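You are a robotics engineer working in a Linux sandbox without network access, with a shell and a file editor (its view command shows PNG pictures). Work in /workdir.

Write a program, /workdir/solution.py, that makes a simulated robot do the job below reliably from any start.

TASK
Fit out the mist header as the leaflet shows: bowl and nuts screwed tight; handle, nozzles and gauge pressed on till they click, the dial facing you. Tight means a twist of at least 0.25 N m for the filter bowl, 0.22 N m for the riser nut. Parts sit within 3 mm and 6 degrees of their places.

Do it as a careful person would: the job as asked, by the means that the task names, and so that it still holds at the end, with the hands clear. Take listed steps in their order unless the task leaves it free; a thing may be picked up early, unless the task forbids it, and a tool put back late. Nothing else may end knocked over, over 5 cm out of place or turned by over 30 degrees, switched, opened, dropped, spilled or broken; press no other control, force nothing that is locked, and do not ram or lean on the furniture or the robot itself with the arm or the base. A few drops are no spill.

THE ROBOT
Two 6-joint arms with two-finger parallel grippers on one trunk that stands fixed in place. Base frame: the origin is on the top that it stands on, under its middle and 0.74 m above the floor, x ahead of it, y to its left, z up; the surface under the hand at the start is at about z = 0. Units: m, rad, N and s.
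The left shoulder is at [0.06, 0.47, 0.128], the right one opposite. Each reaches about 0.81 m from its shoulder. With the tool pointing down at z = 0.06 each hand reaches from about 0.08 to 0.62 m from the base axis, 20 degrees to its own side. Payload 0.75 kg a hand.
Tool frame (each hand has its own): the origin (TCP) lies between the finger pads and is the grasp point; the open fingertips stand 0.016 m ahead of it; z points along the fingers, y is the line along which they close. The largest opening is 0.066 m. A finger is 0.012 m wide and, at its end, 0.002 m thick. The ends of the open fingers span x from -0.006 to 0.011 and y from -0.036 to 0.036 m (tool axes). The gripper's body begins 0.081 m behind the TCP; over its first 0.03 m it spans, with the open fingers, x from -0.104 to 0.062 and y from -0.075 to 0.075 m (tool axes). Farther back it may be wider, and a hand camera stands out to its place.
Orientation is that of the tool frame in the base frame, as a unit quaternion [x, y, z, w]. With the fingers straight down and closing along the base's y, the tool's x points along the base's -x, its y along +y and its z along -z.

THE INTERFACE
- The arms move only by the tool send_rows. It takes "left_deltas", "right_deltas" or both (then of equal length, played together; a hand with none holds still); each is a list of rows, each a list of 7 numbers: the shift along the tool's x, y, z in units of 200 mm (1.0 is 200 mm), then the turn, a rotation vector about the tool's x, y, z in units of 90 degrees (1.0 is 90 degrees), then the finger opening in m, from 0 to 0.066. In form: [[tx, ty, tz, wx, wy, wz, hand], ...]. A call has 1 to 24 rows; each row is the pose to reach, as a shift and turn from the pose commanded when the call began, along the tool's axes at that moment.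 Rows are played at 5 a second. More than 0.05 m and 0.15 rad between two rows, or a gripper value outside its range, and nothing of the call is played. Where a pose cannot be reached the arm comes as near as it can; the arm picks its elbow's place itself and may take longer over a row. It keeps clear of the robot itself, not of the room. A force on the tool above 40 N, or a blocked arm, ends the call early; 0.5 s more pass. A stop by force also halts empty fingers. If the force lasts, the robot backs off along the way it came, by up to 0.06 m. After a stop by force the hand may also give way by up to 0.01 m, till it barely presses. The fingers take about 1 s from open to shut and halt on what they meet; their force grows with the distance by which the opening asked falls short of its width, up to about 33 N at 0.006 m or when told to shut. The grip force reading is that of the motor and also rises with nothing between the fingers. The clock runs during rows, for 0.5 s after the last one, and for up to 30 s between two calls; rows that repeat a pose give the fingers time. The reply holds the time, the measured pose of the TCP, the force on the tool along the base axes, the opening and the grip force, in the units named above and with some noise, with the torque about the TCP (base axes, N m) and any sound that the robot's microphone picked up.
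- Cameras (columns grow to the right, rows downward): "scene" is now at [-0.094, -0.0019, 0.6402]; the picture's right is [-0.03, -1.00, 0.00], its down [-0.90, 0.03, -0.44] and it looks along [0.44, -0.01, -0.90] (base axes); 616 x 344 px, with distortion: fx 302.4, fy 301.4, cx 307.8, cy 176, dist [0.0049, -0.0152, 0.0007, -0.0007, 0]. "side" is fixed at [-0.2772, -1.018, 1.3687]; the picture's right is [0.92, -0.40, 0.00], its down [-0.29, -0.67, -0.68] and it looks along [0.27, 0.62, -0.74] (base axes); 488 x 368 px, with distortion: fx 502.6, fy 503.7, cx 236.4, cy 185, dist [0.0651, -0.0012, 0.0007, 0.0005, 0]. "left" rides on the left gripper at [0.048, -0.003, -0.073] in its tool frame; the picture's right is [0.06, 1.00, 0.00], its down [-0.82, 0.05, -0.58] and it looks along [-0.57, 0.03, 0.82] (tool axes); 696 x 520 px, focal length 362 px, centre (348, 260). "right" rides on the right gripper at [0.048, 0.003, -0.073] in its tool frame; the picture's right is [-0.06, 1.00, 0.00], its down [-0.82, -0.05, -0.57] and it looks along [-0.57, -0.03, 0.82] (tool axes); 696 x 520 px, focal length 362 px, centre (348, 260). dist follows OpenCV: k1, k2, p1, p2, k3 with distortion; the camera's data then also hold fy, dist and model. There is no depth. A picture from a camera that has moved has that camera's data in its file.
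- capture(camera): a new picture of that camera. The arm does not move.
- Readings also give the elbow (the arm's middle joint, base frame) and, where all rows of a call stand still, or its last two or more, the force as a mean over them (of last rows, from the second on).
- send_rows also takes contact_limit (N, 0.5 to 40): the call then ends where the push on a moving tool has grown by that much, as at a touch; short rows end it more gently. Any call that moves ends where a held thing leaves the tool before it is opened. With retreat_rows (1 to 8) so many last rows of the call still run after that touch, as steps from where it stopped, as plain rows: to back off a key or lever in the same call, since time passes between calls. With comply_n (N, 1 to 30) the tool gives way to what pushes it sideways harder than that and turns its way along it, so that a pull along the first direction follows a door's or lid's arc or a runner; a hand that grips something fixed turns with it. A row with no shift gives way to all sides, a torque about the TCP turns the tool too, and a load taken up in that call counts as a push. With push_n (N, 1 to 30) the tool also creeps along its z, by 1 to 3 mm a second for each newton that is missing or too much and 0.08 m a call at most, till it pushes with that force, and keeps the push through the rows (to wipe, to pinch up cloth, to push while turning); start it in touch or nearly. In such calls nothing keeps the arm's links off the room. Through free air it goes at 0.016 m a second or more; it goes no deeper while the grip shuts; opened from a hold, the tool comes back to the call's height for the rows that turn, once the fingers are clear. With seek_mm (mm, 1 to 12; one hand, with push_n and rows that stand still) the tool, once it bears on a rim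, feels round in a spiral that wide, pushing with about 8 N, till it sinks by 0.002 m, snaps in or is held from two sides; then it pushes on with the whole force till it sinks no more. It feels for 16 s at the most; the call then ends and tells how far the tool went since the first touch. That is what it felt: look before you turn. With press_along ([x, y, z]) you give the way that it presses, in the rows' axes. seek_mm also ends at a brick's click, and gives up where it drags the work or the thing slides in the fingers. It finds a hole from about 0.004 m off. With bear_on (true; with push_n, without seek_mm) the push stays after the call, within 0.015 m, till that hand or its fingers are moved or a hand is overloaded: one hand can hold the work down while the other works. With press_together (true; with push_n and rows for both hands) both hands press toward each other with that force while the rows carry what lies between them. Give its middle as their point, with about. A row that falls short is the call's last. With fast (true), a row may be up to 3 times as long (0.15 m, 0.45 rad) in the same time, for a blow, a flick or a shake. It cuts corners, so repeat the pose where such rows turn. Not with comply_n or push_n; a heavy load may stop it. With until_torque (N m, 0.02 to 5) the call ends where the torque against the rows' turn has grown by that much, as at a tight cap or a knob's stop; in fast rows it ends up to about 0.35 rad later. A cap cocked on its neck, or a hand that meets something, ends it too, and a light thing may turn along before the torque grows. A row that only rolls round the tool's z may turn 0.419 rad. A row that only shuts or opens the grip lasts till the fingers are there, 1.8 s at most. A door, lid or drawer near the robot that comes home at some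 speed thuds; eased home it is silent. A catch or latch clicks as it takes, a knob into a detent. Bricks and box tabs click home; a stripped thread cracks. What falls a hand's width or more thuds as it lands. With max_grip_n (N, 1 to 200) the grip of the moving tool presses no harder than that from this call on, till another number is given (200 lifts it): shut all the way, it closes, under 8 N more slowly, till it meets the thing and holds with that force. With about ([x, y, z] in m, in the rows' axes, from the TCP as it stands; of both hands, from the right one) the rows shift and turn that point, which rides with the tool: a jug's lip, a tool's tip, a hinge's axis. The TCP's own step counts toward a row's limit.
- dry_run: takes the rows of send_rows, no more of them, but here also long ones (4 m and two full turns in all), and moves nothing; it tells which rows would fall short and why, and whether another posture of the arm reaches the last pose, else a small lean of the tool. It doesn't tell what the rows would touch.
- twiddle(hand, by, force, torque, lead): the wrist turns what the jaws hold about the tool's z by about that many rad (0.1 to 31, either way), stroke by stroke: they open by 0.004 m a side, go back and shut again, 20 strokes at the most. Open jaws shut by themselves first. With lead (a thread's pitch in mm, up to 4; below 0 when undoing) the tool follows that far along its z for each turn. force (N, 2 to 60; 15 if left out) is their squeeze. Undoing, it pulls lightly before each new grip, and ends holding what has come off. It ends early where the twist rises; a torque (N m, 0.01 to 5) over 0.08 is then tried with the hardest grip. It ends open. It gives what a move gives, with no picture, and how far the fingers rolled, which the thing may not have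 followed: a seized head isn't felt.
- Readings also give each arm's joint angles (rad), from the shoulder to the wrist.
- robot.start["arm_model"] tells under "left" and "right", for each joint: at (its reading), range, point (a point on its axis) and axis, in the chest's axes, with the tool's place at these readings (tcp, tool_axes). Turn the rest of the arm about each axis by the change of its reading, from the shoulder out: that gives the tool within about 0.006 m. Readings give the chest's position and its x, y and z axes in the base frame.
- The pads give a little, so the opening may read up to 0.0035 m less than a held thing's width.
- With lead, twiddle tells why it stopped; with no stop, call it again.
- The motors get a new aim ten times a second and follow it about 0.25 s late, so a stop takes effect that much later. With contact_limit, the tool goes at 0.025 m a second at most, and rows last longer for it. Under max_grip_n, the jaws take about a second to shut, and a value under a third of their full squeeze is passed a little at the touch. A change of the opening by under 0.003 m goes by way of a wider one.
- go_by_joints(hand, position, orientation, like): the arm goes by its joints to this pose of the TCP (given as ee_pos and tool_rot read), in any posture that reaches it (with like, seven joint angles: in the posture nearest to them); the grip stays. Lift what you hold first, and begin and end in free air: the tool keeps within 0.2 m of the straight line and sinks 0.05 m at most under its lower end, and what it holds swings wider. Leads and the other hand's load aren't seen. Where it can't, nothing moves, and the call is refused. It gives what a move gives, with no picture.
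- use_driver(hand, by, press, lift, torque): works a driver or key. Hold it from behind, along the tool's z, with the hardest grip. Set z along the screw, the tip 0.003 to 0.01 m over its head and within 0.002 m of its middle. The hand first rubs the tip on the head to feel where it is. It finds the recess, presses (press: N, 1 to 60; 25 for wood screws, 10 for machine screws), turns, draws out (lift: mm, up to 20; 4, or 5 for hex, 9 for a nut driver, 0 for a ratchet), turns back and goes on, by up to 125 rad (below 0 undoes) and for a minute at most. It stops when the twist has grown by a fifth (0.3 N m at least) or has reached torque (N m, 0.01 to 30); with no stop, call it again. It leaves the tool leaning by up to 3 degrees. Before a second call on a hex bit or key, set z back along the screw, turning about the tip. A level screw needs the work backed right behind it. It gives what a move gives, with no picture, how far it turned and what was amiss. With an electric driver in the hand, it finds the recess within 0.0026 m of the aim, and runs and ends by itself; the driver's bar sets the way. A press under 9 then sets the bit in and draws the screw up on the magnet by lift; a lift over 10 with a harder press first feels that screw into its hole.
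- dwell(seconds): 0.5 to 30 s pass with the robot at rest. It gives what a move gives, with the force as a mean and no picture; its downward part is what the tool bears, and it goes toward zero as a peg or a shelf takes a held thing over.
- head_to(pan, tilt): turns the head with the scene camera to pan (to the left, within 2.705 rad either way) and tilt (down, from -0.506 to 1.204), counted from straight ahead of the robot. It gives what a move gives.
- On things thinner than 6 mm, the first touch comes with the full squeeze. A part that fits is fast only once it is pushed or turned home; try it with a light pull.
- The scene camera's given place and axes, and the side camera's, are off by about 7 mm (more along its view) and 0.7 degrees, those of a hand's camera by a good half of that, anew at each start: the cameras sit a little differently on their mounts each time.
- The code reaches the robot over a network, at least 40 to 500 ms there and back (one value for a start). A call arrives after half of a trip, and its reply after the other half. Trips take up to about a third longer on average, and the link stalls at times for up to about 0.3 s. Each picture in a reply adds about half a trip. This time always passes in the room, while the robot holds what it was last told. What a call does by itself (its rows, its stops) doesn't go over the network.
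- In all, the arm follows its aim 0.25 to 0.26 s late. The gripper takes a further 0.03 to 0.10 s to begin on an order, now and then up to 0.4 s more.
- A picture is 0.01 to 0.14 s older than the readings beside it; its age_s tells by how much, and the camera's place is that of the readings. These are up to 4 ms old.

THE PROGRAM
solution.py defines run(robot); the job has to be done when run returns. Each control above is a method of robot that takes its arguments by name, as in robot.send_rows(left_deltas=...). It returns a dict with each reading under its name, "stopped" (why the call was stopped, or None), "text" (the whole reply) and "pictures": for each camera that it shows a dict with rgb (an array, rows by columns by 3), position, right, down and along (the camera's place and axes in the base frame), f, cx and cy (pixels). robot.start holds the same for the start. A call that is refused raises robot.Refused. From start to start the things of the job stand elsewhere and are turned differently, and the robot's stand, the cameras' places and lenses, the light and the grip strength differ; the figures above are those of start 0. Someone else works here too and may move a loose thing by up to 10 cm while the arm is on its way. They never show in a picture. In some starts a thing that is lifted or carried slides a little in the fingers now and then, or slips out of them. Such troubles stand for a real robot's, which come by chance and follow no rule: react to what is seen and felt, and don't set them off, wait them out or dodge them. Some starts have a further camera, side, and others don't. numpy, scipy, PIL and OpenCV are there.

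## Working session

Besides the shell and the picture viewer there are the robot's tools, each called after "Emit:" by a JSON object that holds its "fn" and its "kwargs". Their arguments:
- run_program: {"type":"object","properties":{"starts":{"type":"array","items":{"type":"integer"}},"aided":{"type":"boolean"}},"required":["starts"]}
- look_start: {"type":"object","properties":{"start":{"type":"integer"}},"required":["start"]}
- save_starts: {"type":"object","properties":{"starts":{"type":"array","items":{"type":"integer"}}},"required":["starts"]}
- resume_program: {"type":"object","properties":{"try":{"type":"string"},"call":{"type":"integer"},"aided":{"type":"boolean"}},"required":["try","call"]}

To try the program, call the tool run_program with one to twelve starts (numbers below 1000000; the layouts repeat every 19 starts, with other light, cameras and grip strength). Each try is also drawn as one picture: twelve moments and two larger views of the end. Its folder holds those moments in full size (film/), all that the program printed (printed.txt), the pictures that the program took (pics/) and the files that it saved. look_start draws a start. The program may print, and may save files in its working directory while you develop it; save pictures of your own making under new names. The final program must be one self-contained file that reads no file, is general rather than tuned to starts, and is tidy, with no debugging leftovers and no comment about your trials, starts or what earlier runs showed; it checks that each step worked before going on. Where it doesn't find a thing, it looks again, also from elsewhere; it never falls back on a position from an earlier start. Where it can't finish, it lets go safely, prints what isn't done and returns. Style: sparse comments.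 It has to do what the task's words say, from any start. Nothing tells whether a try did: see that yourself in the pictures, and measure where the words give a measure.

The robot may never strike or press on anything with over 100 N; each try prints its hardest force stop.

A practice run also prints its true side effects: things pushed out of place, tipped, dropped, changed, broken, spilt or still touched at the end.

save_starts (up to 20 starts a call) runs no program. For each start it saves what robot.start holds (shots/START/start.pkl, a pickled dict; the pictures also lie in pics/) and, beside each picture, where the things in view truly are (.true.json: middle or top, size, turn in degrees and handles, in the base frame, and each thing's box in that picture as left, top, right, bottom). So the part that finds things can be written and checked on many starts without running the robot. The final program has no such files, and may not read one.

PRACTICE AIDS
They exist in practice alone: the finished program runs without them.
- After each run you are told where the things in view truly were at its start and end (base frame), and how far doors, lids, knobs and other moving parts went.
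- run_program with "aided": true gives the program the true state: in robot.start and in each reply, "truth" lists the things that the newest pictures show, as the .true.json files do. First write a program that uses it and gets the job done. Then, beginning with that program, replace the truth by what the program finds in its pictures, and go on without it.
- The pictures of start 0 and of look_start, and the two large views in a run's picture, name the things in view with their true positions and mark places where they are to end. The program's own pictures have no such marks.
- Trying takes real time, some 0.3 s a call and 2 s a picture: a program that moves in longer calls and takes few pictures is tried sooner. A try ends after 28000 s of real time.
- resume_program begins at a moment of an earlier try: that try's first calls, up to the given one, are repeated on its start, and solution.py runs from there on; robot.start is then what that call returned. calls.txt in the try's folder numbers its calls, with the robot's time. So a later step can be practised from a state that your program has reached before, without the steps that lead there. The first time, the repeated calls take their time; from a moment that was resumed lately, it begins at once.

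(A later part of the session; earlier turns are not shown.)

Emit:
{"fn": "run_program", "kwargs": {"starts": [76,77,78,79,80,81,82,83,85,89], "aided": true}}

```text
start 76: the program ran to its end; ended at 1533 s after 746 calls; force stops 0; side effects: none; picture: runs/020_start76/film.png
truly, at the start (base frame, m): filter seal middle [0.13, 0.313, 0.021], turned -97.0 degrees; filter screen middle [0.4, 0.292, 0.039], turned 160.0 degrees; riser middle [0.232, -0.005, 0.056], turned -98.0 degrees; riser middle [0.226, -0.049, 0.056], turned -98.0 degrees; riser middle [0.22, -0.094, 0.056], turned -98.0 degrees; valve handle middle [0.107, 0.18, 0.01], turned 167.0 degrees; filter bowl middle [0.133, 0.008, 0.043], turned -166.0 degrees; pressure gauge middle [0.064, -0.096, 0.04], turned -1.0 degrees; riser nut middle [0.168, -0.213, 0.01], turned -79.0 degrees; mist nozzle middle [0.316, -0.224, 0.016], turned -137.0 degrees; riser nut middle [0.378, -0.228, 0.01], turned -157.0 degrees; mist nozzle middle [0.322, -0.316, 0.016], turned 50.0 degrees; riser nut middle [0.423, -0.049, 0.01], turned -155.0 degrees; mist nozzle middle [0.473, -0.026, 0.016], turned 81.0 degrees; fittings block middle [0.231, -0.015, 0.011], turned -98.0 degrees; seal rest middle [0.13, 0.313, 0.009], turned -97.0 degrees
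truly, at the end (base frame, m): filter seal middle [0.34, 0.205, 0.066], turned -73.0 degrees; filter screen middle [0.34, 0.204, 0.103], turned 160.0 degrees; riser middle [0.34, 0.05, 0.113], turned -32.0 degrees; riser middle [0.34, -0.089, 0.113], turned -158.0 degrees; riser middle [0.34, -0.021, 0.113], turned -116.0 degrees; valve handle middle [0.34, 0.29, 0.076], turned 90.0 degrees; filter bowl middle [0.34, 0.205, 0.111], turned -145.0 degrees; pressure gauge middle [0.34, 0.125, 0.1], turned -90.0 degrees; riser nut middle [0.34, -0.02, 0.078], turned -164.0 degrees; mist nozzle middle [0.34, -0.02, 0.167], turned 162.0 degrees; riser nut middle [0.34, 0.05, 0.078], turned 101.0 degrees; mist nozzle middle [0.34, -0.089, 0.167], turned 35.0 degrees; riser nut middle [0.34, -0.09, 0.078], turned 167.0 degrees; mist nozzle middle [0.34, 0.05, 0.167], turned 111.0 degrees; seal rest middle [0.13, 0.313, 0.009], turned -97.0 degrees
All parts are fitted.

start 77: the program ran to its end; ended at 1010 s after 522 calls; force stops 0; side effects: none; picture: runs/020_start77/film.png
truly, at the start (base frame, m): filter seal middle [0.285, 0.44, 0.021], turned -78.0 degrees; filter screen middle [0.282, 0.322, 0.039], turned -128.0 degrees; riser middle [0.174, 0.069, 0.056], turned -115.0 degrees; riser middle [0.155, 0.028, 0.056], turned -115.0 degrees; riser middle [0.137, -0.013, 0.056], turned -115.0 degrees; valve handle middle [0.195, 0.225, 0.01], turned -156.0 degrees; filter bowl middle [0.41, 0.405, 0.043], turned 96.0 degrees; pressure gauge middle [0.509, -0.093, 0.04], turned -135.0 degrees; riser nut middle [0.343, -0.391, 0.01], turned 62.0 degrees; mist nozzle middle [0.4, -0.234, 0.016], turned 73.0 degrees; riser nut middle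 [0.017, -0.107, 0.01], turned 98.0 degrees; mist nozzle middle [0.402, 0.035, 0.016], turned -59.0 degrees; riser nut middle [0.247, -0.139, 0.01], turned 28.0 degrees; mist nozzle middle [0.121, -0.274, 0.016], turned -179.0 degrees; fittings block middle [0.17, 0.06, 0.011], turned -115.0 degrees; leaflet middle [0.574, 0.177, 0.133], turned -87.0 degrees
truly, at the end (base frame, m): filter seal middle [0.34, 0.206, 0.066], turned -61.0 degrees; filter screen middle [0.339, 0.205, 0.103], turned -113.0 degrees; riser middle [0.339, 0.05, 0.114], turned -60.0 degrees; riser middle [0.34, -0.09, 0.113], turned -179.0 degrees; riser middle [0.34, -0.02, 0.113], turned 178.0 degrees; valve handle middle [0.195, 0.225, 0.01], turned -156.0 degrees; filter bowl middle [0.34, 0.205, 0.111], turned 120.0 degrees; pressure gauge middle [0.509, -0.093, 0.04], turned -135.0 degrees; riser nut middle [0.34, -0.09, 0.078], turned 14.0 degrees; mist nozzle middle [0.4, -0.234, 0.016], turned 73.0 degrees; riser nut middle [0.017, -0.107, 0.01], turned 98.0 degrees; mist nozzle middle [0.402, 0.035, 0.016], turned -59.0 degrees; riser nut middle [0.34, -0.02, 0.078], turned -12.0 degrees; mist nozzle middle [0.121, -0.274, 0.016], turned -179.0 degrees; seal rest middle [0.284, 0.44, 0.009], turned -78.0 degrees
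trouble at call 488 the arm can't get there
trouble at call 492 the arm can't get there
trouble at call 496 the arm can't get there
trouble at call 500 the arm can't get there
trouble at call 504 the arm can't get there
trouble at call 508 the arm can't get there
trouble at call 512 the arm can't get there
trouble at call 516 the arm can't get there
Stopped: the arm can't get there. Not fitted: 1 nut, 3 nozzle, 1 handle, 1 gauge.

start 78: the program ran to its end; ended at 1316 s after 725 calls; force stops 0; side effects: none; picture: runs/020_start78/film.png
truly, at the start (base frame, m): filter seal middle [0.211, 0.289, 0.021], turned -101.0 degrees; filter screen middle [0.332, 0.108, 0.039], turned -164.0 degrees; riser middle [0.284, -0.149, 0.056], turned -91.0 degrees; riser middle [0.283, -0.194, 0.056], turned -91.0 degrees; riser middle [0.283, -0.239, 0.056], turned -91.0 degrees; valve handle middle [0.307, 0.317, 0.01], turned 109.0 degrees; filter bowl middle [0.172, 0.173, 0.043], turned -28.0 degrees; pressure gauge middle [0.18, -0.088, 0.04], turned 16.0 degrees; riser nut middle [0.555, -0.24, 0.01], turned -138.0 degrees; mist nozzle middle [0.345, -0.449, 0.016], turned -25.0 degrees; riser nut middle [0.16, -0.34, 0.01], turned 70.0 degrees; mist nozzle middle [0.174, -0.254, 0.016], turned -45.0 degrees; riser nut middle [0.399, -0.393, 0.01], turned -30.0 degrees; mist nozzle middle [0.464, -0.246, 0.016], turned -46.0 degrees; fittings block middle [0.283, -0.159, 0.011], turned -91.0 degrees; seal rest middle [0.211, 0.289, 0.009], turned -101.0 degrees
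truly, at the end (base frame, m): filter seal middle [0.39, 0.104, 0.066], turned -58.0 degrees; filter screen middle [0.39, 0.104, 0.103], turned -163.0 degrees; riser middle [0.389, -0.05, 0.113], turned -102.0 degrees; riser middle [0.39, -0.19, 0.113], turned -152.0 degrees; riser middle [0.39, -0.12, 0.113], turned -137.0 degrees; valve handle middle [0.39, 0.19, 0.076], turned -89.0 degrees; filter bowl middle [0.39, 0.105, 0.111], turned 26.0 degrees; pressure gauge middle [0.39, 0.025, 0.1], turned -90.0 degrees; riser nut middle [0.39, -0.05, 0.078], turned -117.0 degrees; mist nozzle middle [0.39, -0.19, 0.167], turned -25.0 degrees; riser nut middle [0.39, -0.19, 0.078], turned -30.0 degrees; mist nozzle middle [0.39, -0.12, 0.167], turned -105.0 degrees; riser nut middle [0.39, -0.12, 0.078], turned -55.0 degrees; mist nozzle middle [0.389, -0.05, 0.167], turned -15.0 degrees; seal rest middle [0.21, 0.289, 0.009], turned -101.0 degrees
trouble at call 649 the handle isn't where it was
All parts are fitted.

start 79: the program ran to its end; ended at 1550 s after 842 calls; force stops 0; side effects: none; picture: runs/020_start79/film.png
truly, at the start (base frame, m): filter seal middle [0.312, 0.457, 0.021], turned -71.0 degrees; filter screen middle [0.5, 0.545, 0.039], turned -97.0 degrees; riser middle [0.336, 0.011, 0.056], turned -91.0 degrees; riser middle [0.335, -0.034, 0.056], turned -91.0 degrees; riser middle [0.335, -0.079, 0.056], turned -91.0 degrees; valve handle middle [0.541, 0.183, 0.01], turned -113.0 degrees; filter bowl middle [0.162, 0.162, 0.043], turned -168.0 degrees; pressure gauge middle [0.289, 0.28, 0.04], turned -101.0 degrees; riser nut middle [0.262, 0.183, 0.01], turned 115.0 degrees; mist nozzle middle [0.336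, -0.152, 0.016], turned 12.0 degrees; riser nut middle [0.279, -0.169, 0.01], turned 36.0 degrees; mist nozzle middle [0.321, -0.271, 0.016], turned 128.0 degrees; riser nut middle [0.241, -0.014, 0.01], turned -177.0 degrees; mist nozzle middle [0.547, 0.067, 0.016], turned 7.0 degrees; fittings block middle [0.336, 0.001, 0.011], turned -91.0 degrees; seal rest middle [0.312, 0.457, 0.009], turned -71.0 degrees
truly, at the end (base frame, m): filter seal middle [0.441, 0.255, 0.066], turned -59.0 degrees; filter screen middle [0.44, 0.255, 0.103], turned -113.0 degrees; riser middle [0.439, 0.1, 0.113], turned -31.0 degrees; riser middle [0.44, 0.03, 0.113], turned -61.0 degrees; riser middle [0.439, -0.04, 0.113], turned -138.0 degrees; valve handle middle [0.44, 0.34, 0.076], turned 90.0 degrees; filter bowl middle [0.44, 0.255, 0.111], turned -100.0 degrees; pressure gauge middle [0.44, 0.175, 0.1], turned -90.0 degrees; riser nut middle [0.44, 0.03, 0.078], turned 72.0 degrees; mist nozzle middle [0.439, -0.04, 0.167], turned 85.0 degrees; riser nut middle [0.44, -0.04, 0.078], turned 98.0 degrees; mist nozzle middle [0.44, 0.03, 0.167], turned -8.0 degrees; riser nut middle [0.44, 0.1, 0.078], turned -145.0 degrees; mist nozzle middle [0.44, 0.1, 0.167], turned 51.0 degrees; seal rest middle [0.311, 0.457, 0.009], turned -71.0 degrees
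All parts are fitted.

start 80: the program ran to its end; ended at 1337 s after 766 calls; force stops 0; side effects: none; picture: runs/020_start80/film.png
truly, at the start (base frame, m): filter seal middle [0.189, 0.367, 0.021], turned -59.0 degrees; filter screen middle [0.39, 0.385, 0.039], turned 94.0 degrees; riser middle [0.183, -0.01, 0.056], turned -80.0 degrees; riser middle [0.19, -0.054, 0.056], turned -80.0 degrees; riser middle [0.198, -0.098, 0.056], turned -80.0 degrees; valve handle middle [0.482, 0.396, 0.01], turned 141.0 degrees; filter bowl middle [0.175, 0.243, 0.043], turned 56.0 degrees; pressure gauge middle [0.406, 0.146, 0.04], turned 63.0 degrees; riser nut middle [0.36, -0.201, 0.01], turned -141.0 degrees; mist nozzle middle [0.256, -0.262, 0.016], turned 84.0 degrees; riser nut middle [0.276, -0.145, 0.01], turned 57.0 degrees; mist nozzle middle [0.401, 0.044, 0.016], turned -59.0 degrees; riser nut middle [0.541, -0.173, 0.01], turned 100.0 degrees; mist nozzle middle [0.333, -0.275, 0.016], turned 114.0 degrees; fittings block middle [0.184, -0.019, 0.011], turned -80.0 degrees; leaflet middle [0.586, 0.118, 0.133], turned -92.0 degrees
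truly, at the end (base frame, m): filter seal middle [0.34, 0.205, 0.066], turned -60.0 degrees; filter screen middle [0.34, 0.205, 0.103], turned 94.0 degrees; riser middle [0.34, 0.049, 0.113], turned -21.0 degrees; riser middle [0.34, -0.02, 0.113], turned -151.0 degrees; riser middle [0.34, -0.09, 0.113], turned -141.0 degrees; valve handle middle [0.34, 0.29, 0.076], turned -90.0 degrees; filter bowl middle [0.34, 0.205, 0.111], turned 93.0 degrees; pressure gauge middle [0.34, 0.125, 0.1], turned -90.0 degrees; riser nut middle [0.34, -0.02, 0.078], turned 112.0 degrees; mist nozzle middle [0.34, -0.02, 0.167], turned 24.0 degrees; riser nut middle [0.34, -0.09, 0.078], turned 61.0 degrees; mist nozzle middle [0.339, 0.05, 0.167], turned -44.0 degrees; riser nut middle [0.34, 0.05, 0.078], turned 3.0 degrees; mist nozzle middle [0.34, -0.09, 0.167], turned 99.0 degrees; seal rest middle [0.189, 0.367, 0.009], turned -59.0 degrees
All parts are fitted.

start 81: the program ran to its end; ended at 1251 s after 711 calls; force stops 0; side effects: none; picture: runs/020_start81/film.png
truly, at the start (base frame, m): filter seal middle [0.262, 0.232, 0.021], turned -93.0 degrees; filter screen middle [0.247, 0.127, 0.039], turned 100.0 degrees; riser middle [0.278, -0.205, 0.056], turned -74.0 degrees; riser middle [0.29, -0.248, 0.056], turned -74.0 degrees; riser middle [0.302, -0.292, 0.056], turned -74.0 degrees; valve handle middle [0.158, 0.239, 0.01], turned -54.0 degrees; filter bowl middle [0.256, -0.019, 0.043], turned 170.0 degrees; pressure gauge middle [0.138, 0.008, 0.04], turned -163.0 degrees; riser nut middle [0.261, -0.408, 0.01], turned -44.0 degrees; mist nozzle middle [0.117, -0.267, 0.016], turned 81.0 degrees; riser nut middle [0.467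, -0.366, 0.01], turned -133.0 degrees; mist nozzle middle [0.47, -0.25, 0.016], turned 38.0 degrees; riser nut middle [0.123, -0.13, 0.01], turned -105.0 degrees; mist nozzle middle [0.388, -0.397, 0.016], turned 148.0 degrees; fittings block middle [0.28, -0.215, 0.011], turned -74.0 degrees; seal rest middle [0.262, 0.232, 0.009], turned -93.0 degrees
truly, at the end (base frame, m): filter seal middle [0.39, 0.055, 0.066], turned -77.0 degrees; filter screen middle [0.39, 0.055, 0.103], turned 160.0 degrees; riser middle [0.39, -0.24, 0.113], turned -165.0 degrees; riser middle [0.39, -0.17, 0.113], turned -16.0 degrees; riser middle [0.389, -0.1, 0.113], turned -135.0 degrees; valve handle middle [0.39, 0.14, 0.076], turned 90.0 degrees; filter bowl middle [0.39, 0.055, 0.111], turned -167.0 degrees; pressure gauge middle [0.39, -0.025, 0.1], turned -90.0 degrees; riser nut middle [0.39, -0.17, 0.078], turned -59.0 degrees; mist nozzle middle [0.389, -0.1, 0.167], turned 9.0 degrees; riser nut middle [0.39, -0.24, 0.078], turned -159.0 degrees; mist nozzle middle [0.39, -0.24, 0.167], turned 83.0 degrees; riser nut middle [0.39, -0.1, 0.078], turned -177.0 degrees; mist nozzle middle [0.389, -0.17, 0.167], turned 147.0 degrees; fittings block middle [0.28, -0.216, 0.011], turned -74.0 degrees; seal rest middle [0.261, 0.233, 0.009], turned -93.0 degrees
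trouble at call 627 the handle isn't where it was
All parts are fitted.

start 82: the program ran to its end; ended at 1213 s after 725 calls; force stops 0; side effects: none; picture: runs/020_start82/film.png
truly, at the start (base frame, m): filter seal middle [0.092, 0.282, 0.021], turned -63.0 degrees; filter screen middle [0.097, 0.196, 0.039], turned 126.0 degrees; riser middle [0.175, -0.118, 0.056], turned -102.0 degrees; riser middle [0.166, -0.162, 0.056], turned -102.0 degrees; riser middle [0.156, -0.206, 0.056], turned -102.0 degrees; valve handle middle [0.401, 0.251, 0.01], turned 131.0 degrees; filter bowl middle [0.181, 0.093, 0.043], turned 55.0 degrees; pressure gauge middle [0.028, 0.185, 0.04], turned -121.0 degrees; riser nut middle [0.161, -0.3, 0.01], turned 145.0 degrees; mist nozzle middle [0.383, -0.123, 0.016], turned 29.0 degrees; riser nut middle [-0.005, -0.322, 0.01], turned 17.0 degrees; mist nozzle middle [0.263, -0.242, 0.016], turned 67.0 degrees; riser nut middle [0.095, 0.042, 0.01], turned 166.0 degrees; mist nozzle middle [0.419, -0.161, 0.016], turned -88.0 degrees; fittings block middle [0.173, -0.128, 0.011], turned -102.0 degrees; leaflet middle [0.554, 0.115, 0.133], turned -93.0 degrees
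truly, at the end (base frame, m): filter seal middle [0.29, 0.156, 0.066], turned -32.0 degrees; filter screen middle [0.29, 0.156, 0.103], turned 155.0 degrees; riser middle [0.29, -0.07, 0.113], turned -118.0 degrees; riser middle [0.29, -0.14, 0.113], turned -163.0 degrees; riser middle [0.29, 0.0, 0.113], turned -164.0 degrees; valve handle middle [0.29, 0.24, 0.076], turned 90.0 degrees; filter bowl middle [0.29, 0.155, 0.111], turned 142.0 degrees; pressure gauge middle [0.29, 0.075, 0.1], turned -90.0 degrees; riser nut middle [0.29, -0.07, 0.078], turned 75.0 degrees; mist nozzle middle [0.29, -0.07, 0.167], turned 60.0 degrees; riser nut middle [0.29, -0.14, 0.078], turned -129.0 degrees; mist nozzle middle [0.29, 0.0, 0.167], turned 17.0 degrees; riser nut middle [0.29, 0.0, 0.078], turned 135.0 degrees; mist nozzle middle [0.29, -0.141, 0.167], turned -73.0 degrees; seal rest middle [0.092, 0.282, 0.009], turned -63.0 degrees
All parts are fitted.

start 83: the program ran to its end; ended at 1351 s after 688 calls; force stops 0; side effects: none; picture: runs/020_start83/film.png
truly, at the start (base frame, m): filter seal middle [0.061, 0.277, 0.021], turned -101.0 degrees; filter screen middle [0.329, 0.395, 0.039], turned -22.0 degrees; riser middle [0.155, -0.005, 0.056], turned -90.0 degrees; riser middle [0.155, -0.05, 0.056], turned -90.0 degrees; riser middle [0.155, -0.095, 0.056], turned -90.0 degrees; valve handle middle [0.385, 0.256, 0.01], turned 114.0 degrees; filter bowl middle [0.364, 0.151, 0.043], turned 70.0 degrees; pressure gauge middle [0.005, -0.118, 0.04], turned 119.0 degrees; riser nut middle [0.226, -0.048, 0.01], turned -89.0 degrees; mist nozzle middle [0.197, -0.211, 0.016], turned -71.0 degrees; riser nut middle [0.355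, -0.331, 0.01], turned -50.0 degrees; mist nozzle middle [0.079, 0.024, 0.016], turned -110.0 degrees; riser nut middle [0.277, -0.197, 0.01], turned -50.0 degrees; mist nozzle middle [0.337, -0.168, 0.016], turned -44.0 degrees; leaflet middle [0.541, 0.213, 0.133], turned -90.0 degrees; fittings block middle [0.155, -0.015, 0.011], turned -90.0 degrees
truly, at the end (base frame, m): filter seal middle [0.29, 0.206, 0.066], turned -61.0 degrees; filter screen middle [0.29, 0.204, 0.103], turned -23.0 degrees; riser middle [0.29, 0.05, 0.113], turned 13.0 degrees; riser middle [0.289, -0.02, 0.113], turned -151.0 degrees; riser middle [0.29, -0.09, 0.113], turned -166.0 degrees; valve handle middle [0.29, 0.29, 0.076], turned 90.0 degrees; filter bowl middle [0.29, 0.205, 0.111], turned 49.0 degrees; pressure gauge middle [0.29, 0.125, 0.1], turned -90.0 degrees; riser nut middle [0.29, 0.05, 0.078], turned 68.0 degrees; mist nozzle middle [0.289, -0.021, 0.167], turned -116.0 degrees; riser nut middle [0.29, -0.09, 0.078], turned -105.0 degrees; mist nozzle middle [0.29, 0.051, 0.167], turned -125.0 degrees; riser nut middle [0.29, -0.02, 0.078], turned -90.0 degrees; mist nozzle middle [0.29, -0.09, 0.167], turned 1.0 degrees; seal rest middle [0.061, 0.277, 0.009], turned -101.0 degrees
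All parts are fitted.

start 85: the program ran to its end; ended at 1849 s after 1190 calls; force stops 0; side effects: none; picture: runs/020_start85/film.png
truly, at the start (base frame, m): filter seal middle [0.282, 0.226, 0.021], turned -56.0 degrees; filter screen middle [0.164, 0.231, 0.039], turned -144.0 degrees; riser middle [0.335, -0.102, 0.056], turned -87.0 degrees; riser middle [0.338, -0.147, 0.056], turned -87.0 degrees; riser middle [0.34, -0.192, 0.056], turned -87.0 degrees; valve handle middle [0.542, 0.117, 0.01], turned -97.0 degrees; filter bowl middle [0.228, 0.12, 0.043], turned 126.0 degrees; pressure gauge middle [0.146, -0.049, 0.04], turned -45.0 degrees; riser nut middle [0.447, -0.33, 0.01], turned 135.0 degrees; mist nozzle middle [0.425, -0.275, 0.016], turned 92.0 degrees; riser nut middle [0.527, -0.045, 0.01], turned 151.0 degrees; mist nozzle middle [0.16, -0.267, 0.016], turned -116.0 degrees; riser nut middle [0.212, -0.17, 0.01], turned -9.0 degrees; mist nozzle middle [0.387, -0.407, 0.016], turned 167.0 degrees; seal rest middle [0.282, 0.226, 0.009], turned -56.0 degrees; fittings block middle [0.336, -0.112, 0.011], turned -87.0 degrees
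truly, at the end (base frame, m): filter seal middle [0.441, 0.105, 0.066], turned -72.0 degrees; filter screen middle [0.441, 0.104, 0.103], turned -97.0 degrees; riser middle [0.44, -0.19, 0.113], turned -165.0 degrees; riser middle [0.439, -0.12, 0.113], turned 172.0 degrees; riser middle [0.44, -0.05, 0.114], turned -60.0 degrees; valve handle middle [0.44, 0.19, 0.076], turned -90.0 degrees; filter bowl middle [0.44, 0.105, 0.111], turned 165.0 degrees; pressure gauge middle [0.424, 0.492, 0.012], turned -138.0 degrees; riser nut middle [0.44, -0.19, 0.078], turned 98.0 degrees; mist nozzle middle [0.44, -0.05, 0.167], turned 109.0 degrees; riser nut middle [0.44, -0.05, 0.079], turned 160.0 degrees; mist nozzle middle [0.44, -0.19, 0.167], turned -174.0 degrees; riser nut middle [0.44, -0.12, 0.078], turned -53.0 degrees; mist nozzle middle [0.439, -0.12, 0.167], turned 153.0 degrees; seal rest middle [0.281, 0.227, 0.009], turned -56.0 degrees
trouble at call 481 the nut isn't where it was
trouble at call 1096 the gauge didn't go on
trouble at call 1108 the gauge didn't stay where it was set down
trouble at call 1119 the gauge isn't where it was
trouble at call 1130 the gauge isn't where it was
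trouble at call 1141 the gauge isn't where it was
trouble at call 1152 the gauge isn't where it was
trouble at call 1163 the gauge isn't where it was
trouble at call 1174 the gauge isn't where it was
trouble at call 1185 the gauge isn't where it was
Stopped: the gauge isn't where it was. Not fitted: 1 gauge.

start 89: the program ran to its end; ended at 1497 s after 849 calls; force stops 0; side effects: none; picture: runs/020_start89/film.png
truly, at the start (base frame, m): filter seal middle [0.307, 0.442, 0.021], turned -107.0 degrees; filter screen middle [0.458, 0.261, 0.039], turned -53.0 degrees; riser middle [0.177, 0.074, 0.056], turned -74.0 degrees; riser middle [0.189, 0.031, 0.056], turned -74.0 degrees; riser middle [0.201, -0.012, 0.056], turned -74.0 degrees; valve handle middle [0.105, 0.33, 0.01], turned -57.0 degrees; filter bowl middle [0.172, 0.237, 0.043], turned -82.0 degrees; pressure gauge middle [0.334, 0.271, 0.04], turned 133.0 degrees; riser nut middle [0.354, -0.137, 0.01], turned -30.0 degrees; mist nozzle middle [0.138, -0.076, 0.016], turned 133.0 degrees; riser nut middle [0.4, -0.21, 0.01], turned -159.0 degrees; mist nozzle middle [0.197, -0.148, 0.016], turned -148.0 degrees; riser nut middle [0.38, -0.331, 0.01], turned 170.0 degrees; mist nozzle middle [0.191, -0.094, 0.016], turned 155.0 degrees; fittings block middle [0.179, 0.065, 0.011], turned -74.0 degrees; seal rest middle [0.307, 0.442, 0.009], turned -107.0 degrees
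truly, at the end (base frame, m): filter seal middle [0.39, 0.256, 0.066], turned 149.0 degrees; filter screen middle [0.389, 0.255, 0.103], turned -96.0 degrees; riser middle [0.389, 0.03, 0.113], turned -30.0 degrees; riser middle [0.39, 0.1, 0.113], turned 3.0 degrees; riser middle [0.39, -0.041, 0.113], turned -120.0 degrees; valve handle middle [0.39, 0.34, 0.076], turned -90.0 degrees; filter bowl middle [0.39, 0.255, 0.111], turned -54.0 degrees; pressure gauge middle [0.39, 0.175, 0.1], turned -90.0 degrees; riser nut middle [0.39, 0.03, 0.078], turned -174.0 degrees; mist nozzle middle [0.39, 0.1, 0.167], turned -151.0 degrees; riser nut middle [0.39, -0.04, 0.078], turned 176.0 degrees; mist nozzle middle [0.39, -0.041, 0.167], turned -115.0 degrees; riser nut middle [0.39, 0.1, 0.078], turned -67.0 degrees; mist nozzle middle [0.389, 0.03, 0.167], turned -172.0 degrees; seal rest middle [0.307, 0.442, 0.009], turned -107.0 degrees
All parts are fitted.
```

```bash
cd /workdir && ls && wc -l src/*.py && cat mode; cat build.py; ls runs
```

```text
Hs.pkl
__pycache__
a.txt
b.txt
ba0.pkl
ba0.py
body.py
build.py
bundle.py
cal2.py
cal3.py
calfing.py
calfing2.py
calhdr.py
calhdr2.py
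calparts.py
col.py
data.py
dev.py
exp1.py
exp2.py
fake.py
fing.pkl
fr.py
h.txt
h1.pkl
h2.pkl
hdr.pkl
hdrviews.pkl
hdrviews.py
held.sh
kin.pkl
kin1.py
kin2.py
kin3.py
lag.py
lag2.py
lag3.py
lag4.py
lag5.py
lag6.py
lag7.py
lagrows.pkl
loads.py
loose.sh
mode
mont.py
partviews.pkl
partviews.py
pics
plan0.py
plan1.py
plot.py
proto.py
rec.py
runs
rv.py
s1.pkl
s2.pkl
shots
sol.py
solution.py
src
src_old
src_v1
src_v2
start0
surv.py
t1.py
t10.py
t11.py
t12.py
t13.py
t14.py
t15.py
t16.py
t17.py
t2.py
t3.py
t4.py
t5.py
t6.py
t7.py
t8.py
t9.py
truth.py
view
viz.py
   96 src/a_geom.py
  158 src/b_shape.py
   86 src/c_parts.py
  163 src/d_view.py
   65 src/e_fit.py
   95 src/f_kin.py
   53 src/g_fingers.py
  123 src/h_find.py
  194 src/i_arm.py
  146 src/j_bench.py
  267 src/k_plan.py
  396 src/l_job.py
 1842 total
import glob,sys
src=''.join(open(f).read() for f in sorted(glob.glob('/workdir/src/*.py')))
open('/workdir/sol.py','w').write(src.rstrip()+'\n')
if len(sys.argv)>1: open('/workdir/solution.py','w').write(src.rstrip()+'\n')
002_start0
003_start0
004_start0
004_start19
004_start38
005_start11
005_start14
005_start4
005_start9
006_start17
006_start2
006_start6
007_start17
007_start2
007_start6
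008_start2
008_start6
009_start2
016_start10
016_start2
016_start6
017_start13
017_start2
017_start3
017_start6
018_start40
018_start43
018_start44
018_start47
018_start50
018_start52
018_start53
018_start57
019_start58
019_start60
019_start62
019_start64
019_start65
019_start66
019_start68
019_start70
019_start71
019_start73
020_start76
020_start77
020_start78
020_start79
020_start80
020_start81
020_start82
020_start83
020_start85
020_start89
```

```bash
cd /workdir && cat src/l_job.py
```

```text
# ---------------------------------------------------------------- the job

THREAD = 6 * np.pi


class Job:
    def __init__(self, robot):
        self.robot, self.arms = robot, [Arm(robot, hand) for hand in ("left", "right")]
        self.bench = self.planner = self.busy = self.unchecked = None
        self.todo = {kind: list(xs) for kind, xs in STEPS.items()}

    # ---- getting about

    def travel(self, arm, goal):
        if self.busy not in (None, arm):
            self.park(self.busy)
        self.busy = arm
        if not arm.sure:
            arm.regain_aim()
        arm.play(route(arm, goal, self.bench.cloud() if self.bench else np.zeros((0, 3))))
        arm.set_aim(arm.aim)

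    def park(self, arm):
        self.travel(arm, pose((0.2, 0.52 * arm.side, 0.3), DOWN))
        self.busy = None

    def rise(self, arm, height):
        """Lifts the tool straight, as far as it reaches."""
        goal = moved(arm.tool, height * Z) if arm.load else backed(arm.tool, height)
        path = reachable(arm.straight(arm.tool, goal, 8 * MM))
        if path:
            arm.play(path)

    # ---- looking

    def scene_view(self, pan, tilt=1.05):
        self.robot.head_to(pan=pan, tilt=tilt)
        view = View(self.robot.capture(camera="scene")["pictures"]["scene"], unsure=8)
        view.free = uncovered(view, joined(arm.shape for arm in self.arms)) > 0
        return view

    def find_header(self):
        for pan, tilt in ((0, 1.05), (0.25, 0.95), (-0.25, 1.15)):
            view = self.scene_view(pan, tilt)
            header = spot_header(view)
            leaflet = None if header is None else spot_leaflet(view, header)
            if leaflet is not None:
                self.bench = Bench(header, leaflet)
                self.planner = Planner(self.bench, self.arms)
                return self.bench.search(view)
        raise Trouble("the header and its leaflet weren't found")

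    def hover(self, arm, at, yaw):
        self.travel(arm, pulled_in(arm.chain, upright(at, yaw) @ pose(turn=DOWN), 0.57))

    def calibrate(self, arm):
        """Learns how the arm misreads, from views of the header in several postures."""
        mounted, found = arm.find_mount(self.robot.start["pictures"][arm.hand]), 0
        if not mounted and not arm.find_mount(self.robot.capture(camera=arm.hand)["pictures"][arm.hand]):
            raise Trouble(f"the {arm.hand} fingers weren't found in their camera")
        for x, yaw, z in ((60, 0, 0.2), (150, -50, 0.17), (150, 35, 0.16), (100, -20, 0.22), (200, 0, 0.2)):
            self.hover(arm, carry(self.bench.header, (-x * arm.side * MM, -0.02, z)), yaw * arm.side * DEG)
            view, seen = self.find_self(arm)
            if seen:
                found += 1
                self.bench.update(view)
            if found == 3:
                return
        raise Trouble(f"the {arm.hand} hand's camera didn't find the header")

    def survey(self, kinds):
        """Looks from more and more places till no part of these kinds is missing."""
        def views():
            if self.busy:
                self.park(self.busy)
            for pan in (0, 0.5, -0.5):
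                yield self.scene_view(pan)
            for x, y in ((0.42, 0.18), (0.12, 0.15), (0.42, 0.42), (0.25, 0.05)):
                for arm in self.arms:
                    self.hover(arm, (x, y * arm.side, 0.25), np.pi * (x < 0.2) * 0.6 * -arm.side)
                    yield arm.look()

        looks = views()
        while any(self.bench.missing(kind) > 0 for kind in kinds) and (view := next(looks, None)):
            self.bench.update(view)

    def find_load(self, arm, view):
        if not arm.find_load(view, self.bench.fixtures + self.bench.shapes()):
            raise Trouble(f"the {arm.load.kind.name} isn't in the fingers as it should be")

    def find_self(self, arm):
        view = arm.look()
        return view, arm.find_self(view, self.bench.header, self.bench.shapes())

    # ---- handling a part

    def take(self, move):
        arm, thing, bench = move.arm, move.thing, self.bench
        kind, thing.frame, arm.opening = thing.kind, move.frame, thing.kind.opening
        tool = thing.frame @ move.hold
        self.travel(arm, pulled_in(arm.chain, moved(tool, Z * max(0.13 - tool[2, 3], 0.06)), 0.59))
        bench.update(arm.look(), thing)
        if thing not in bench.loose or norm(gap(move.frame, thing.frame)[:3]) > 25 * MM:
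            raise Trouble(f"the {kind.name} isn't where it was")
        cost, frame = self.planner.taking(thing, arm, move.hold)
        if cost > HOPELESS:
            raise Trouble(f"there is no room to take the {kind.name} this way")
        thing.frame = frame
        for _ in range(3):
            before = thing.frame
            self.travel(arm, backed(before @ move.hold, kind.clearing))
            if not bench.check(arm.look(), thing, rise=1.0):
                if thing in bench.loose:
                    bench.loose.remove(thing)
                raise Trouble(f"the {kind.name} isn't where it was")
            if norm(gap(before, thing.frame)[:2]) < 3 * MM:
                break
        tool = thing.frame @ move.hold
        if room(gripper(kind.opening), tool, bench.cloud(thing)).min() < -2 * MM:
            raise Trouble(f"there is no room to take the {kind.name} this way")
        arm.settle(backed(tool, kind.clearing - 4 * MM), 1.5 * MM)
        arm.line(tool)
        if arm.settle(tool, 1 * MM) > 3 * MM:
            raise Trouble(f"the fingers didn't get round the {kind.name}")
        self.grip(arm, kind)
        held = inverse(arm.tool) @ thing.frame
        arm.load, arm.held = thing, moved(held, -carry(held, kind.grip * Z) * Y)
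        bench.loose.remove(thing)
        self.rise(arm, 30 * MM)
        self.find_load(arm, arm.look())

    @staticmethod
    def grip(arm, kind):
        arm.fingers(0.0)
        if not -4 * MM < arm.gap - kind.width < 2.5 * MM:
            raise Trouble(f"the fingers didn't get hold of the {kind.name}")

    @staticmethod
    def height(arm, goal):
        return (arm.tool @ arm.held)[2, 3] - goal[2, 3]

    @staticmethod
    def carrying(arm, goal, up, aside=(0, 0)):
        """The tool's pose that has the load's foot so far above goal."""
        return moved(goal, (*aside, up)) @ inverse(arm.held)

    @staticmethod
    def let_go(arm):
        thing, arm.load = arm.load, None
        arm.relax()
        arm.fingers(thing.kind.opening)

    def set_down(self, arm, spot):
        """Stands the load on the bench."""
        thing = arm.load
        self.travel(arm, self.carrying(arm, spot, 15 * MM))
        self.find_load(arm, arm.look())
        arm.line(self.carrying(arm, spot, 5 * MM))
        for depth in (3, 6, 9):
            arm.line(self.carrying(arm, spot, -depth * MM), 2 * MM)
            if self.height(arm, spot) > (2.5 - depth) * MM:
                break
        thing.frame, thing.unsure = spot, 3.0
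        self.bench.loose.append(thing)
        self.let_go(arm)
        self.rise(arm, thing.kind.clearing)
        if not self.bench.check(arm.look(), thing):
            raise Trouble(f"the {thing.kind.name} didn't stay where it was set down")

    def line_up(self, arm, x):
        """Brings the load just over its place, as the hand's camera sees both; gives its seat."""
        kind, planned, steady = arm.load.kind, None, 0
        for _ in range(7):
            if planned is None or norm(gap(planned, arm.held) / (1, 1, 1, 15, 15, 15)) > 5 * MM:
                (cost, seat), planned, steady = self.planner.fitting(kind, x, arm, inverse(arm.held)), arm.held, 0
                if cost > HOPELESS:
                    raise Trouble(f"the {kind.name} can't be put on as it is held")
                self.travel(arm, self.carrying(arm, seat, kind.entry + 12 * MM))
            else:
                arm.line(self.carrying(arm, seat, kind.entry + 5 * MM))
            before, (view, found) = arm.tool @ arm.held, self.find_self(arm)
            self.find_load(arm, view)
            steady += found
            if found and steady > 1 and norm(gap(before, arm.tool @ arm.held)[:3]) < 1.5 * MM:
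                return seat
        raise Trouble("the hand's place over the header isn't clear")

    def lower(self, arm, seat, tries):
        """Slides the load down as far as it goes freely; where it catches, tries a little aside."""
        kind, free = arm.load.kind, arm.load.kind.travel + 2 * MM
        for n in tries:
            aside = 0.8 * MM * np.sqrt(n) * np.array([np.cos(2.4 * n), np.sin(2.4 * n)])
            above = self.carrying(arm, seat, min(self.height(arm, seat) + 4 * MM, kind.entry + 3 * MM), aside)
            if n != tries[0]:
                arm.line(above)
            arm.settle(above, 0.7 * MM)
            lag, patience = 0.0, (4 if kind is GAUGE else 6) * MM
            while (now := self.height(arm, seat)) > free and lag < patience:
                aim = max(now - 9 * MM, min(kind.travel - 3 * MM, now - patience - 1 * MM))
                arm.line(self.carrying(arm, seat, aim, aside), 4 * MM)
                lag = self.height(arm, seat) - aim
            if now <= free:
                return True
        return False

    def press(self, arm, seat):
        """Presses the load on, harder and harder, till it clicks and is home."""
        aim = self.height(arm, seat)
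        for _ in range(14):
            aim -= 3 * MM
            arm.play([arm.solve(self.carrying(arm, seat, aim))])
            if arm.force[2] > (16 if arm.clicked else 30) or self.height(arm, seat) < -5 * MM:
                break
        return arm.clicked

    def put_on(self, arm, x):
        """Leaves the load at the place x, home or resting on its thread. One that slips may land there too."""
        thing, kind, arm.clicked = arm.load, arm.load.kind, False
        try:
            for tries in np.arange(16).reshape(4, 4):
                seat = self.line_up(arm, x)
                if self.lower(arm, seat, tries) and (not kind.clicks or self.press(arm, seat)):
                    self.let_go(arm)
                    break
                arm.line(self.carrying(arm, seat, kind.entry + 8 * MM))
            else:
                raise Trouble(f"the {kind.name} didn't go on")
        finally:
            if not arm.load:
                thing.frame = moved(self.bench.seat(kind, x), Z * kind.travel * bool(kind.tight))
                self.bench.fitted.append(thing)
                self.unchecked = (thing, x)
        self.rise(arm, kind.entry + 12 * MM if kind is NUT else kind.clearing)

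    def tighten(self, thing, seat):
        """Turns a part on its thread, stroke by stroke, till it is tight in two grips running."""
        kind, running, tight = thing.kind, [], 0
        arm, tilt, low, high, entrance = self.planner.stroke(kind, seat)

        def tool(yaw, up=0.0):
            return moved(seat, Z * (kind.travel * max(1 - thing.turned / THREAD, 0) + up)) @ grasp(kind, yaw, tilt)

        def swing(start, end, step=0.13, up=0.0, **options):
            yaws = np.linspace(start, end, int(abs(end - start) / step) + 2)[1:]
            return arm.play([arm.solve(tool(yaw, up)) for yaw in yaws], **options)

        yaw, above = entrance, kind.entry + 4 * MM if kind is NUT else kind.clearing
        arm.opening = kind.width + 10 * MM
        self.travel(arm, tool(yaw, above))
        self.find_self(arm)
        arm.settle(tool(yaw, above - 4 * MM), 1.5 * MM)
        arm.line(tool(yaw))
        while tight < 2 and thing.turned < 1.6 * THREAD:
            near = tight or thing.turned > THREAD - 0.3
            start = min(high, max(yaw + 0.7 * tight, low + 1.2)) if near else high
            swing(yaw, start)
            self.grip(arm, kind)
            yaw, offset, stopped, twist = start, gap(tool(start), arm.tool)[:2], False, 0.0
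            while yaw > low + 0.02 and twist < kind.tight + 0.09 and not stopped:
                left = THREAD - 0.25 - thing.turned
                step = min(0.025 if tight or twist > 0.05 else 0.08 if near else np.clip(left, 0.08, 1), yaw - low)
                stopped = not swing(yaw, yaw - step, 0.1, -2 * MM, **({"until_torque": 0.2} if step > 0.1 else {}))
                went = step - wrap(yaw_of(arm.tool @ inverse(tool(yaw - step))))
                yaw, thing.turned = yaw - (went if stopped else step), thing.turned + went
                twist = -arm.torque @ arm.tool[:3, 2] - np.median(running or [0.1])
                if twist < 0.08 and not stopped and not tight:
                    running.append(-arm.torque @ arm.tool[:3, 2])
                stopped |= norm(gap(tool(yaw), arm.tool)[:2] - offset) > 4 * MM
            if twist >= kind.tight + 0.09:
                tight = tight + 1 if start - yaw < 0.3 else 1
            elif start - yaw >= 0.3:
                tight = 0
            arm.relax()
            arm.fingers(kind.width + 10 * MM)
            if not arm.sure:
                arm.regain_aim()
        swing(yaw, entrance)
        self.rise(arm, above + 8 * MM)
        if tight < 2:
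            raise Trouble(f"the {kind.name} didn't come tight")
        thing.frame = seat

    def confirm(self, arm, thing):
        """Makes sure that a part just put on is where it should be; else it counts as loose or lost."""
        kind, seen = thing.kind, None
        for yaw in (None, 0.5, -0.5, 1.2):
            if yaw is not None:
                self.hover(arm, thing.frame[:3, 3] + Z * (kind.height + 0.04), yaw * arm.side)
            view, placed = self.find_self(arm)
            found = self.bench.match(view, thing, 2, rise=3, lean=2)
            miss = gap(*(frame @ pose(Z * kind.height / 2) for frame in (thing.frame, found.frame)))
            if found.good(0.4) and norm(miss[:3]) < 4 * MM and norm(miss[3:]) < 6 * DEG:
                return
            if placed and found.good(0.6):
                seen = found.frame
        self.bench.fitted.remove(thing)
        self.unchecked = None
        if seen is not None:
            self.bench.loose.append(Thing(kind, seen))
        raise Trouble(f"the {kind.name} isn't on the header as it should be")

    # ---- the steps

    def fetch(self, move):
        self.take(move)
        if move.x is None:
            self.set_down(move.arm, move.spot)
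        else:
            self.put_on(move.arm, move.x)

    def fit_next(self, kind):
        """Takes the next part of a kind one carry further, and finishes it once it is on."""
        if not self.unchecked:
            self.survey([kind])
            if not any(thing.kind is kind for thing in self.bench.loose):
                raise Trouble(f"no {kind.name} was found", weight=3)
            self.fetch(self.planner.next_move(kind, self.todo[kind]))
        if self.unchecked:
            thing, x = self.unchecked
            if kind.tight and thing.frame[2, 3] > kind.seat + 1 * MM:
                if not thing.turned:
                    self.confirm(self.busy, thing)
                self.tighten(thing, self.bench.seat(kind, x))
            self.confirm(self.busy, thing)
            self.todo[kind].remove(x)
            self.unchecked = None

    def fit_one(self, kind):
        count = len(self.todo[kind])
        for _ in range(4):
            self.fit_next(kind)
            if len(self.todo[kind]) < count:
                return
        raise Trouble(f"the {kind.name} can't be brought to its place", weight=3)

    def make_room(self):
        """Moves the parts that would be hard to get at later."""
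        for thing in list(self.bench.loose):
            if thing in self.bench.loose and self.planner.hemmed_in(thing):
                self.fetch(self.planner.relay(thing, STEPS[thing.kind]))

    def persist(self, step, *arguments, patience=6):
        """Does a step, and begins it anew after trouble as long as patience lasts."""
        while True:
            try:
                return step(*arguments)
            except Trouble as trouble:
                patience -= trouble.weight
                self.recover()
                if patience <= 0:
                    raise

    def prepare(self):
        for arm in self.arms:
            self.persist(self.park, arm)
        self.persist(self.find_header, patience=2)
        for arm in self.arms:
            self.persist(self.calibrate, arm, patience=3)
        self.persist(self.survey, STEPS)
        with suppress(Trouble):
            self.persist(self.make_room, patience=3)

    def assemble(self):
        for kind, xs in self.todo.items():
            while xs:
                self.persist(self.fit_one, kind, patience=8)

    def recover(self):
        """Frees the working hand after trouble, and takes it up out of the way."""
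        arm = self.busy
        for _ in range(3 if arm and self.planner else 0):
            with suppress(Trouble):
                self.planner.shunned.append((arm, arm.tool))
                arm.regain_aim()
                if arm.load:
                    self.rise(arm, 30 * MM)
                    thing = arm.load
                    spot = self.planner.free_spot(thing, arm, inverse(arm.held), STEPS[thing.kind])
                    return self.set_down(arm, spot)
                arm.fingers(min(max(arm.opening, arm.gap + 12 * MM), OPEN))
                return self.rise(arm, 80 * MM)


def run(robot):
    job = Job(robot)
    try:
        job.prepare()
        job.assemble()
    except (Trouble, robot.Refused) as trouble:
        left = ", ".join(f"{len(xs)} {kind.name}" for kind, xs in job.todo.items() if xs)
        print(f"Stopped: {trouble}. Not fitted: {left}.")
    else:
        print("All parts are fitted.")
    if job.busy:
        with suppress(Trouble, robot.Refused):
            job.persist(job.park, job.busy, patience=3)
```

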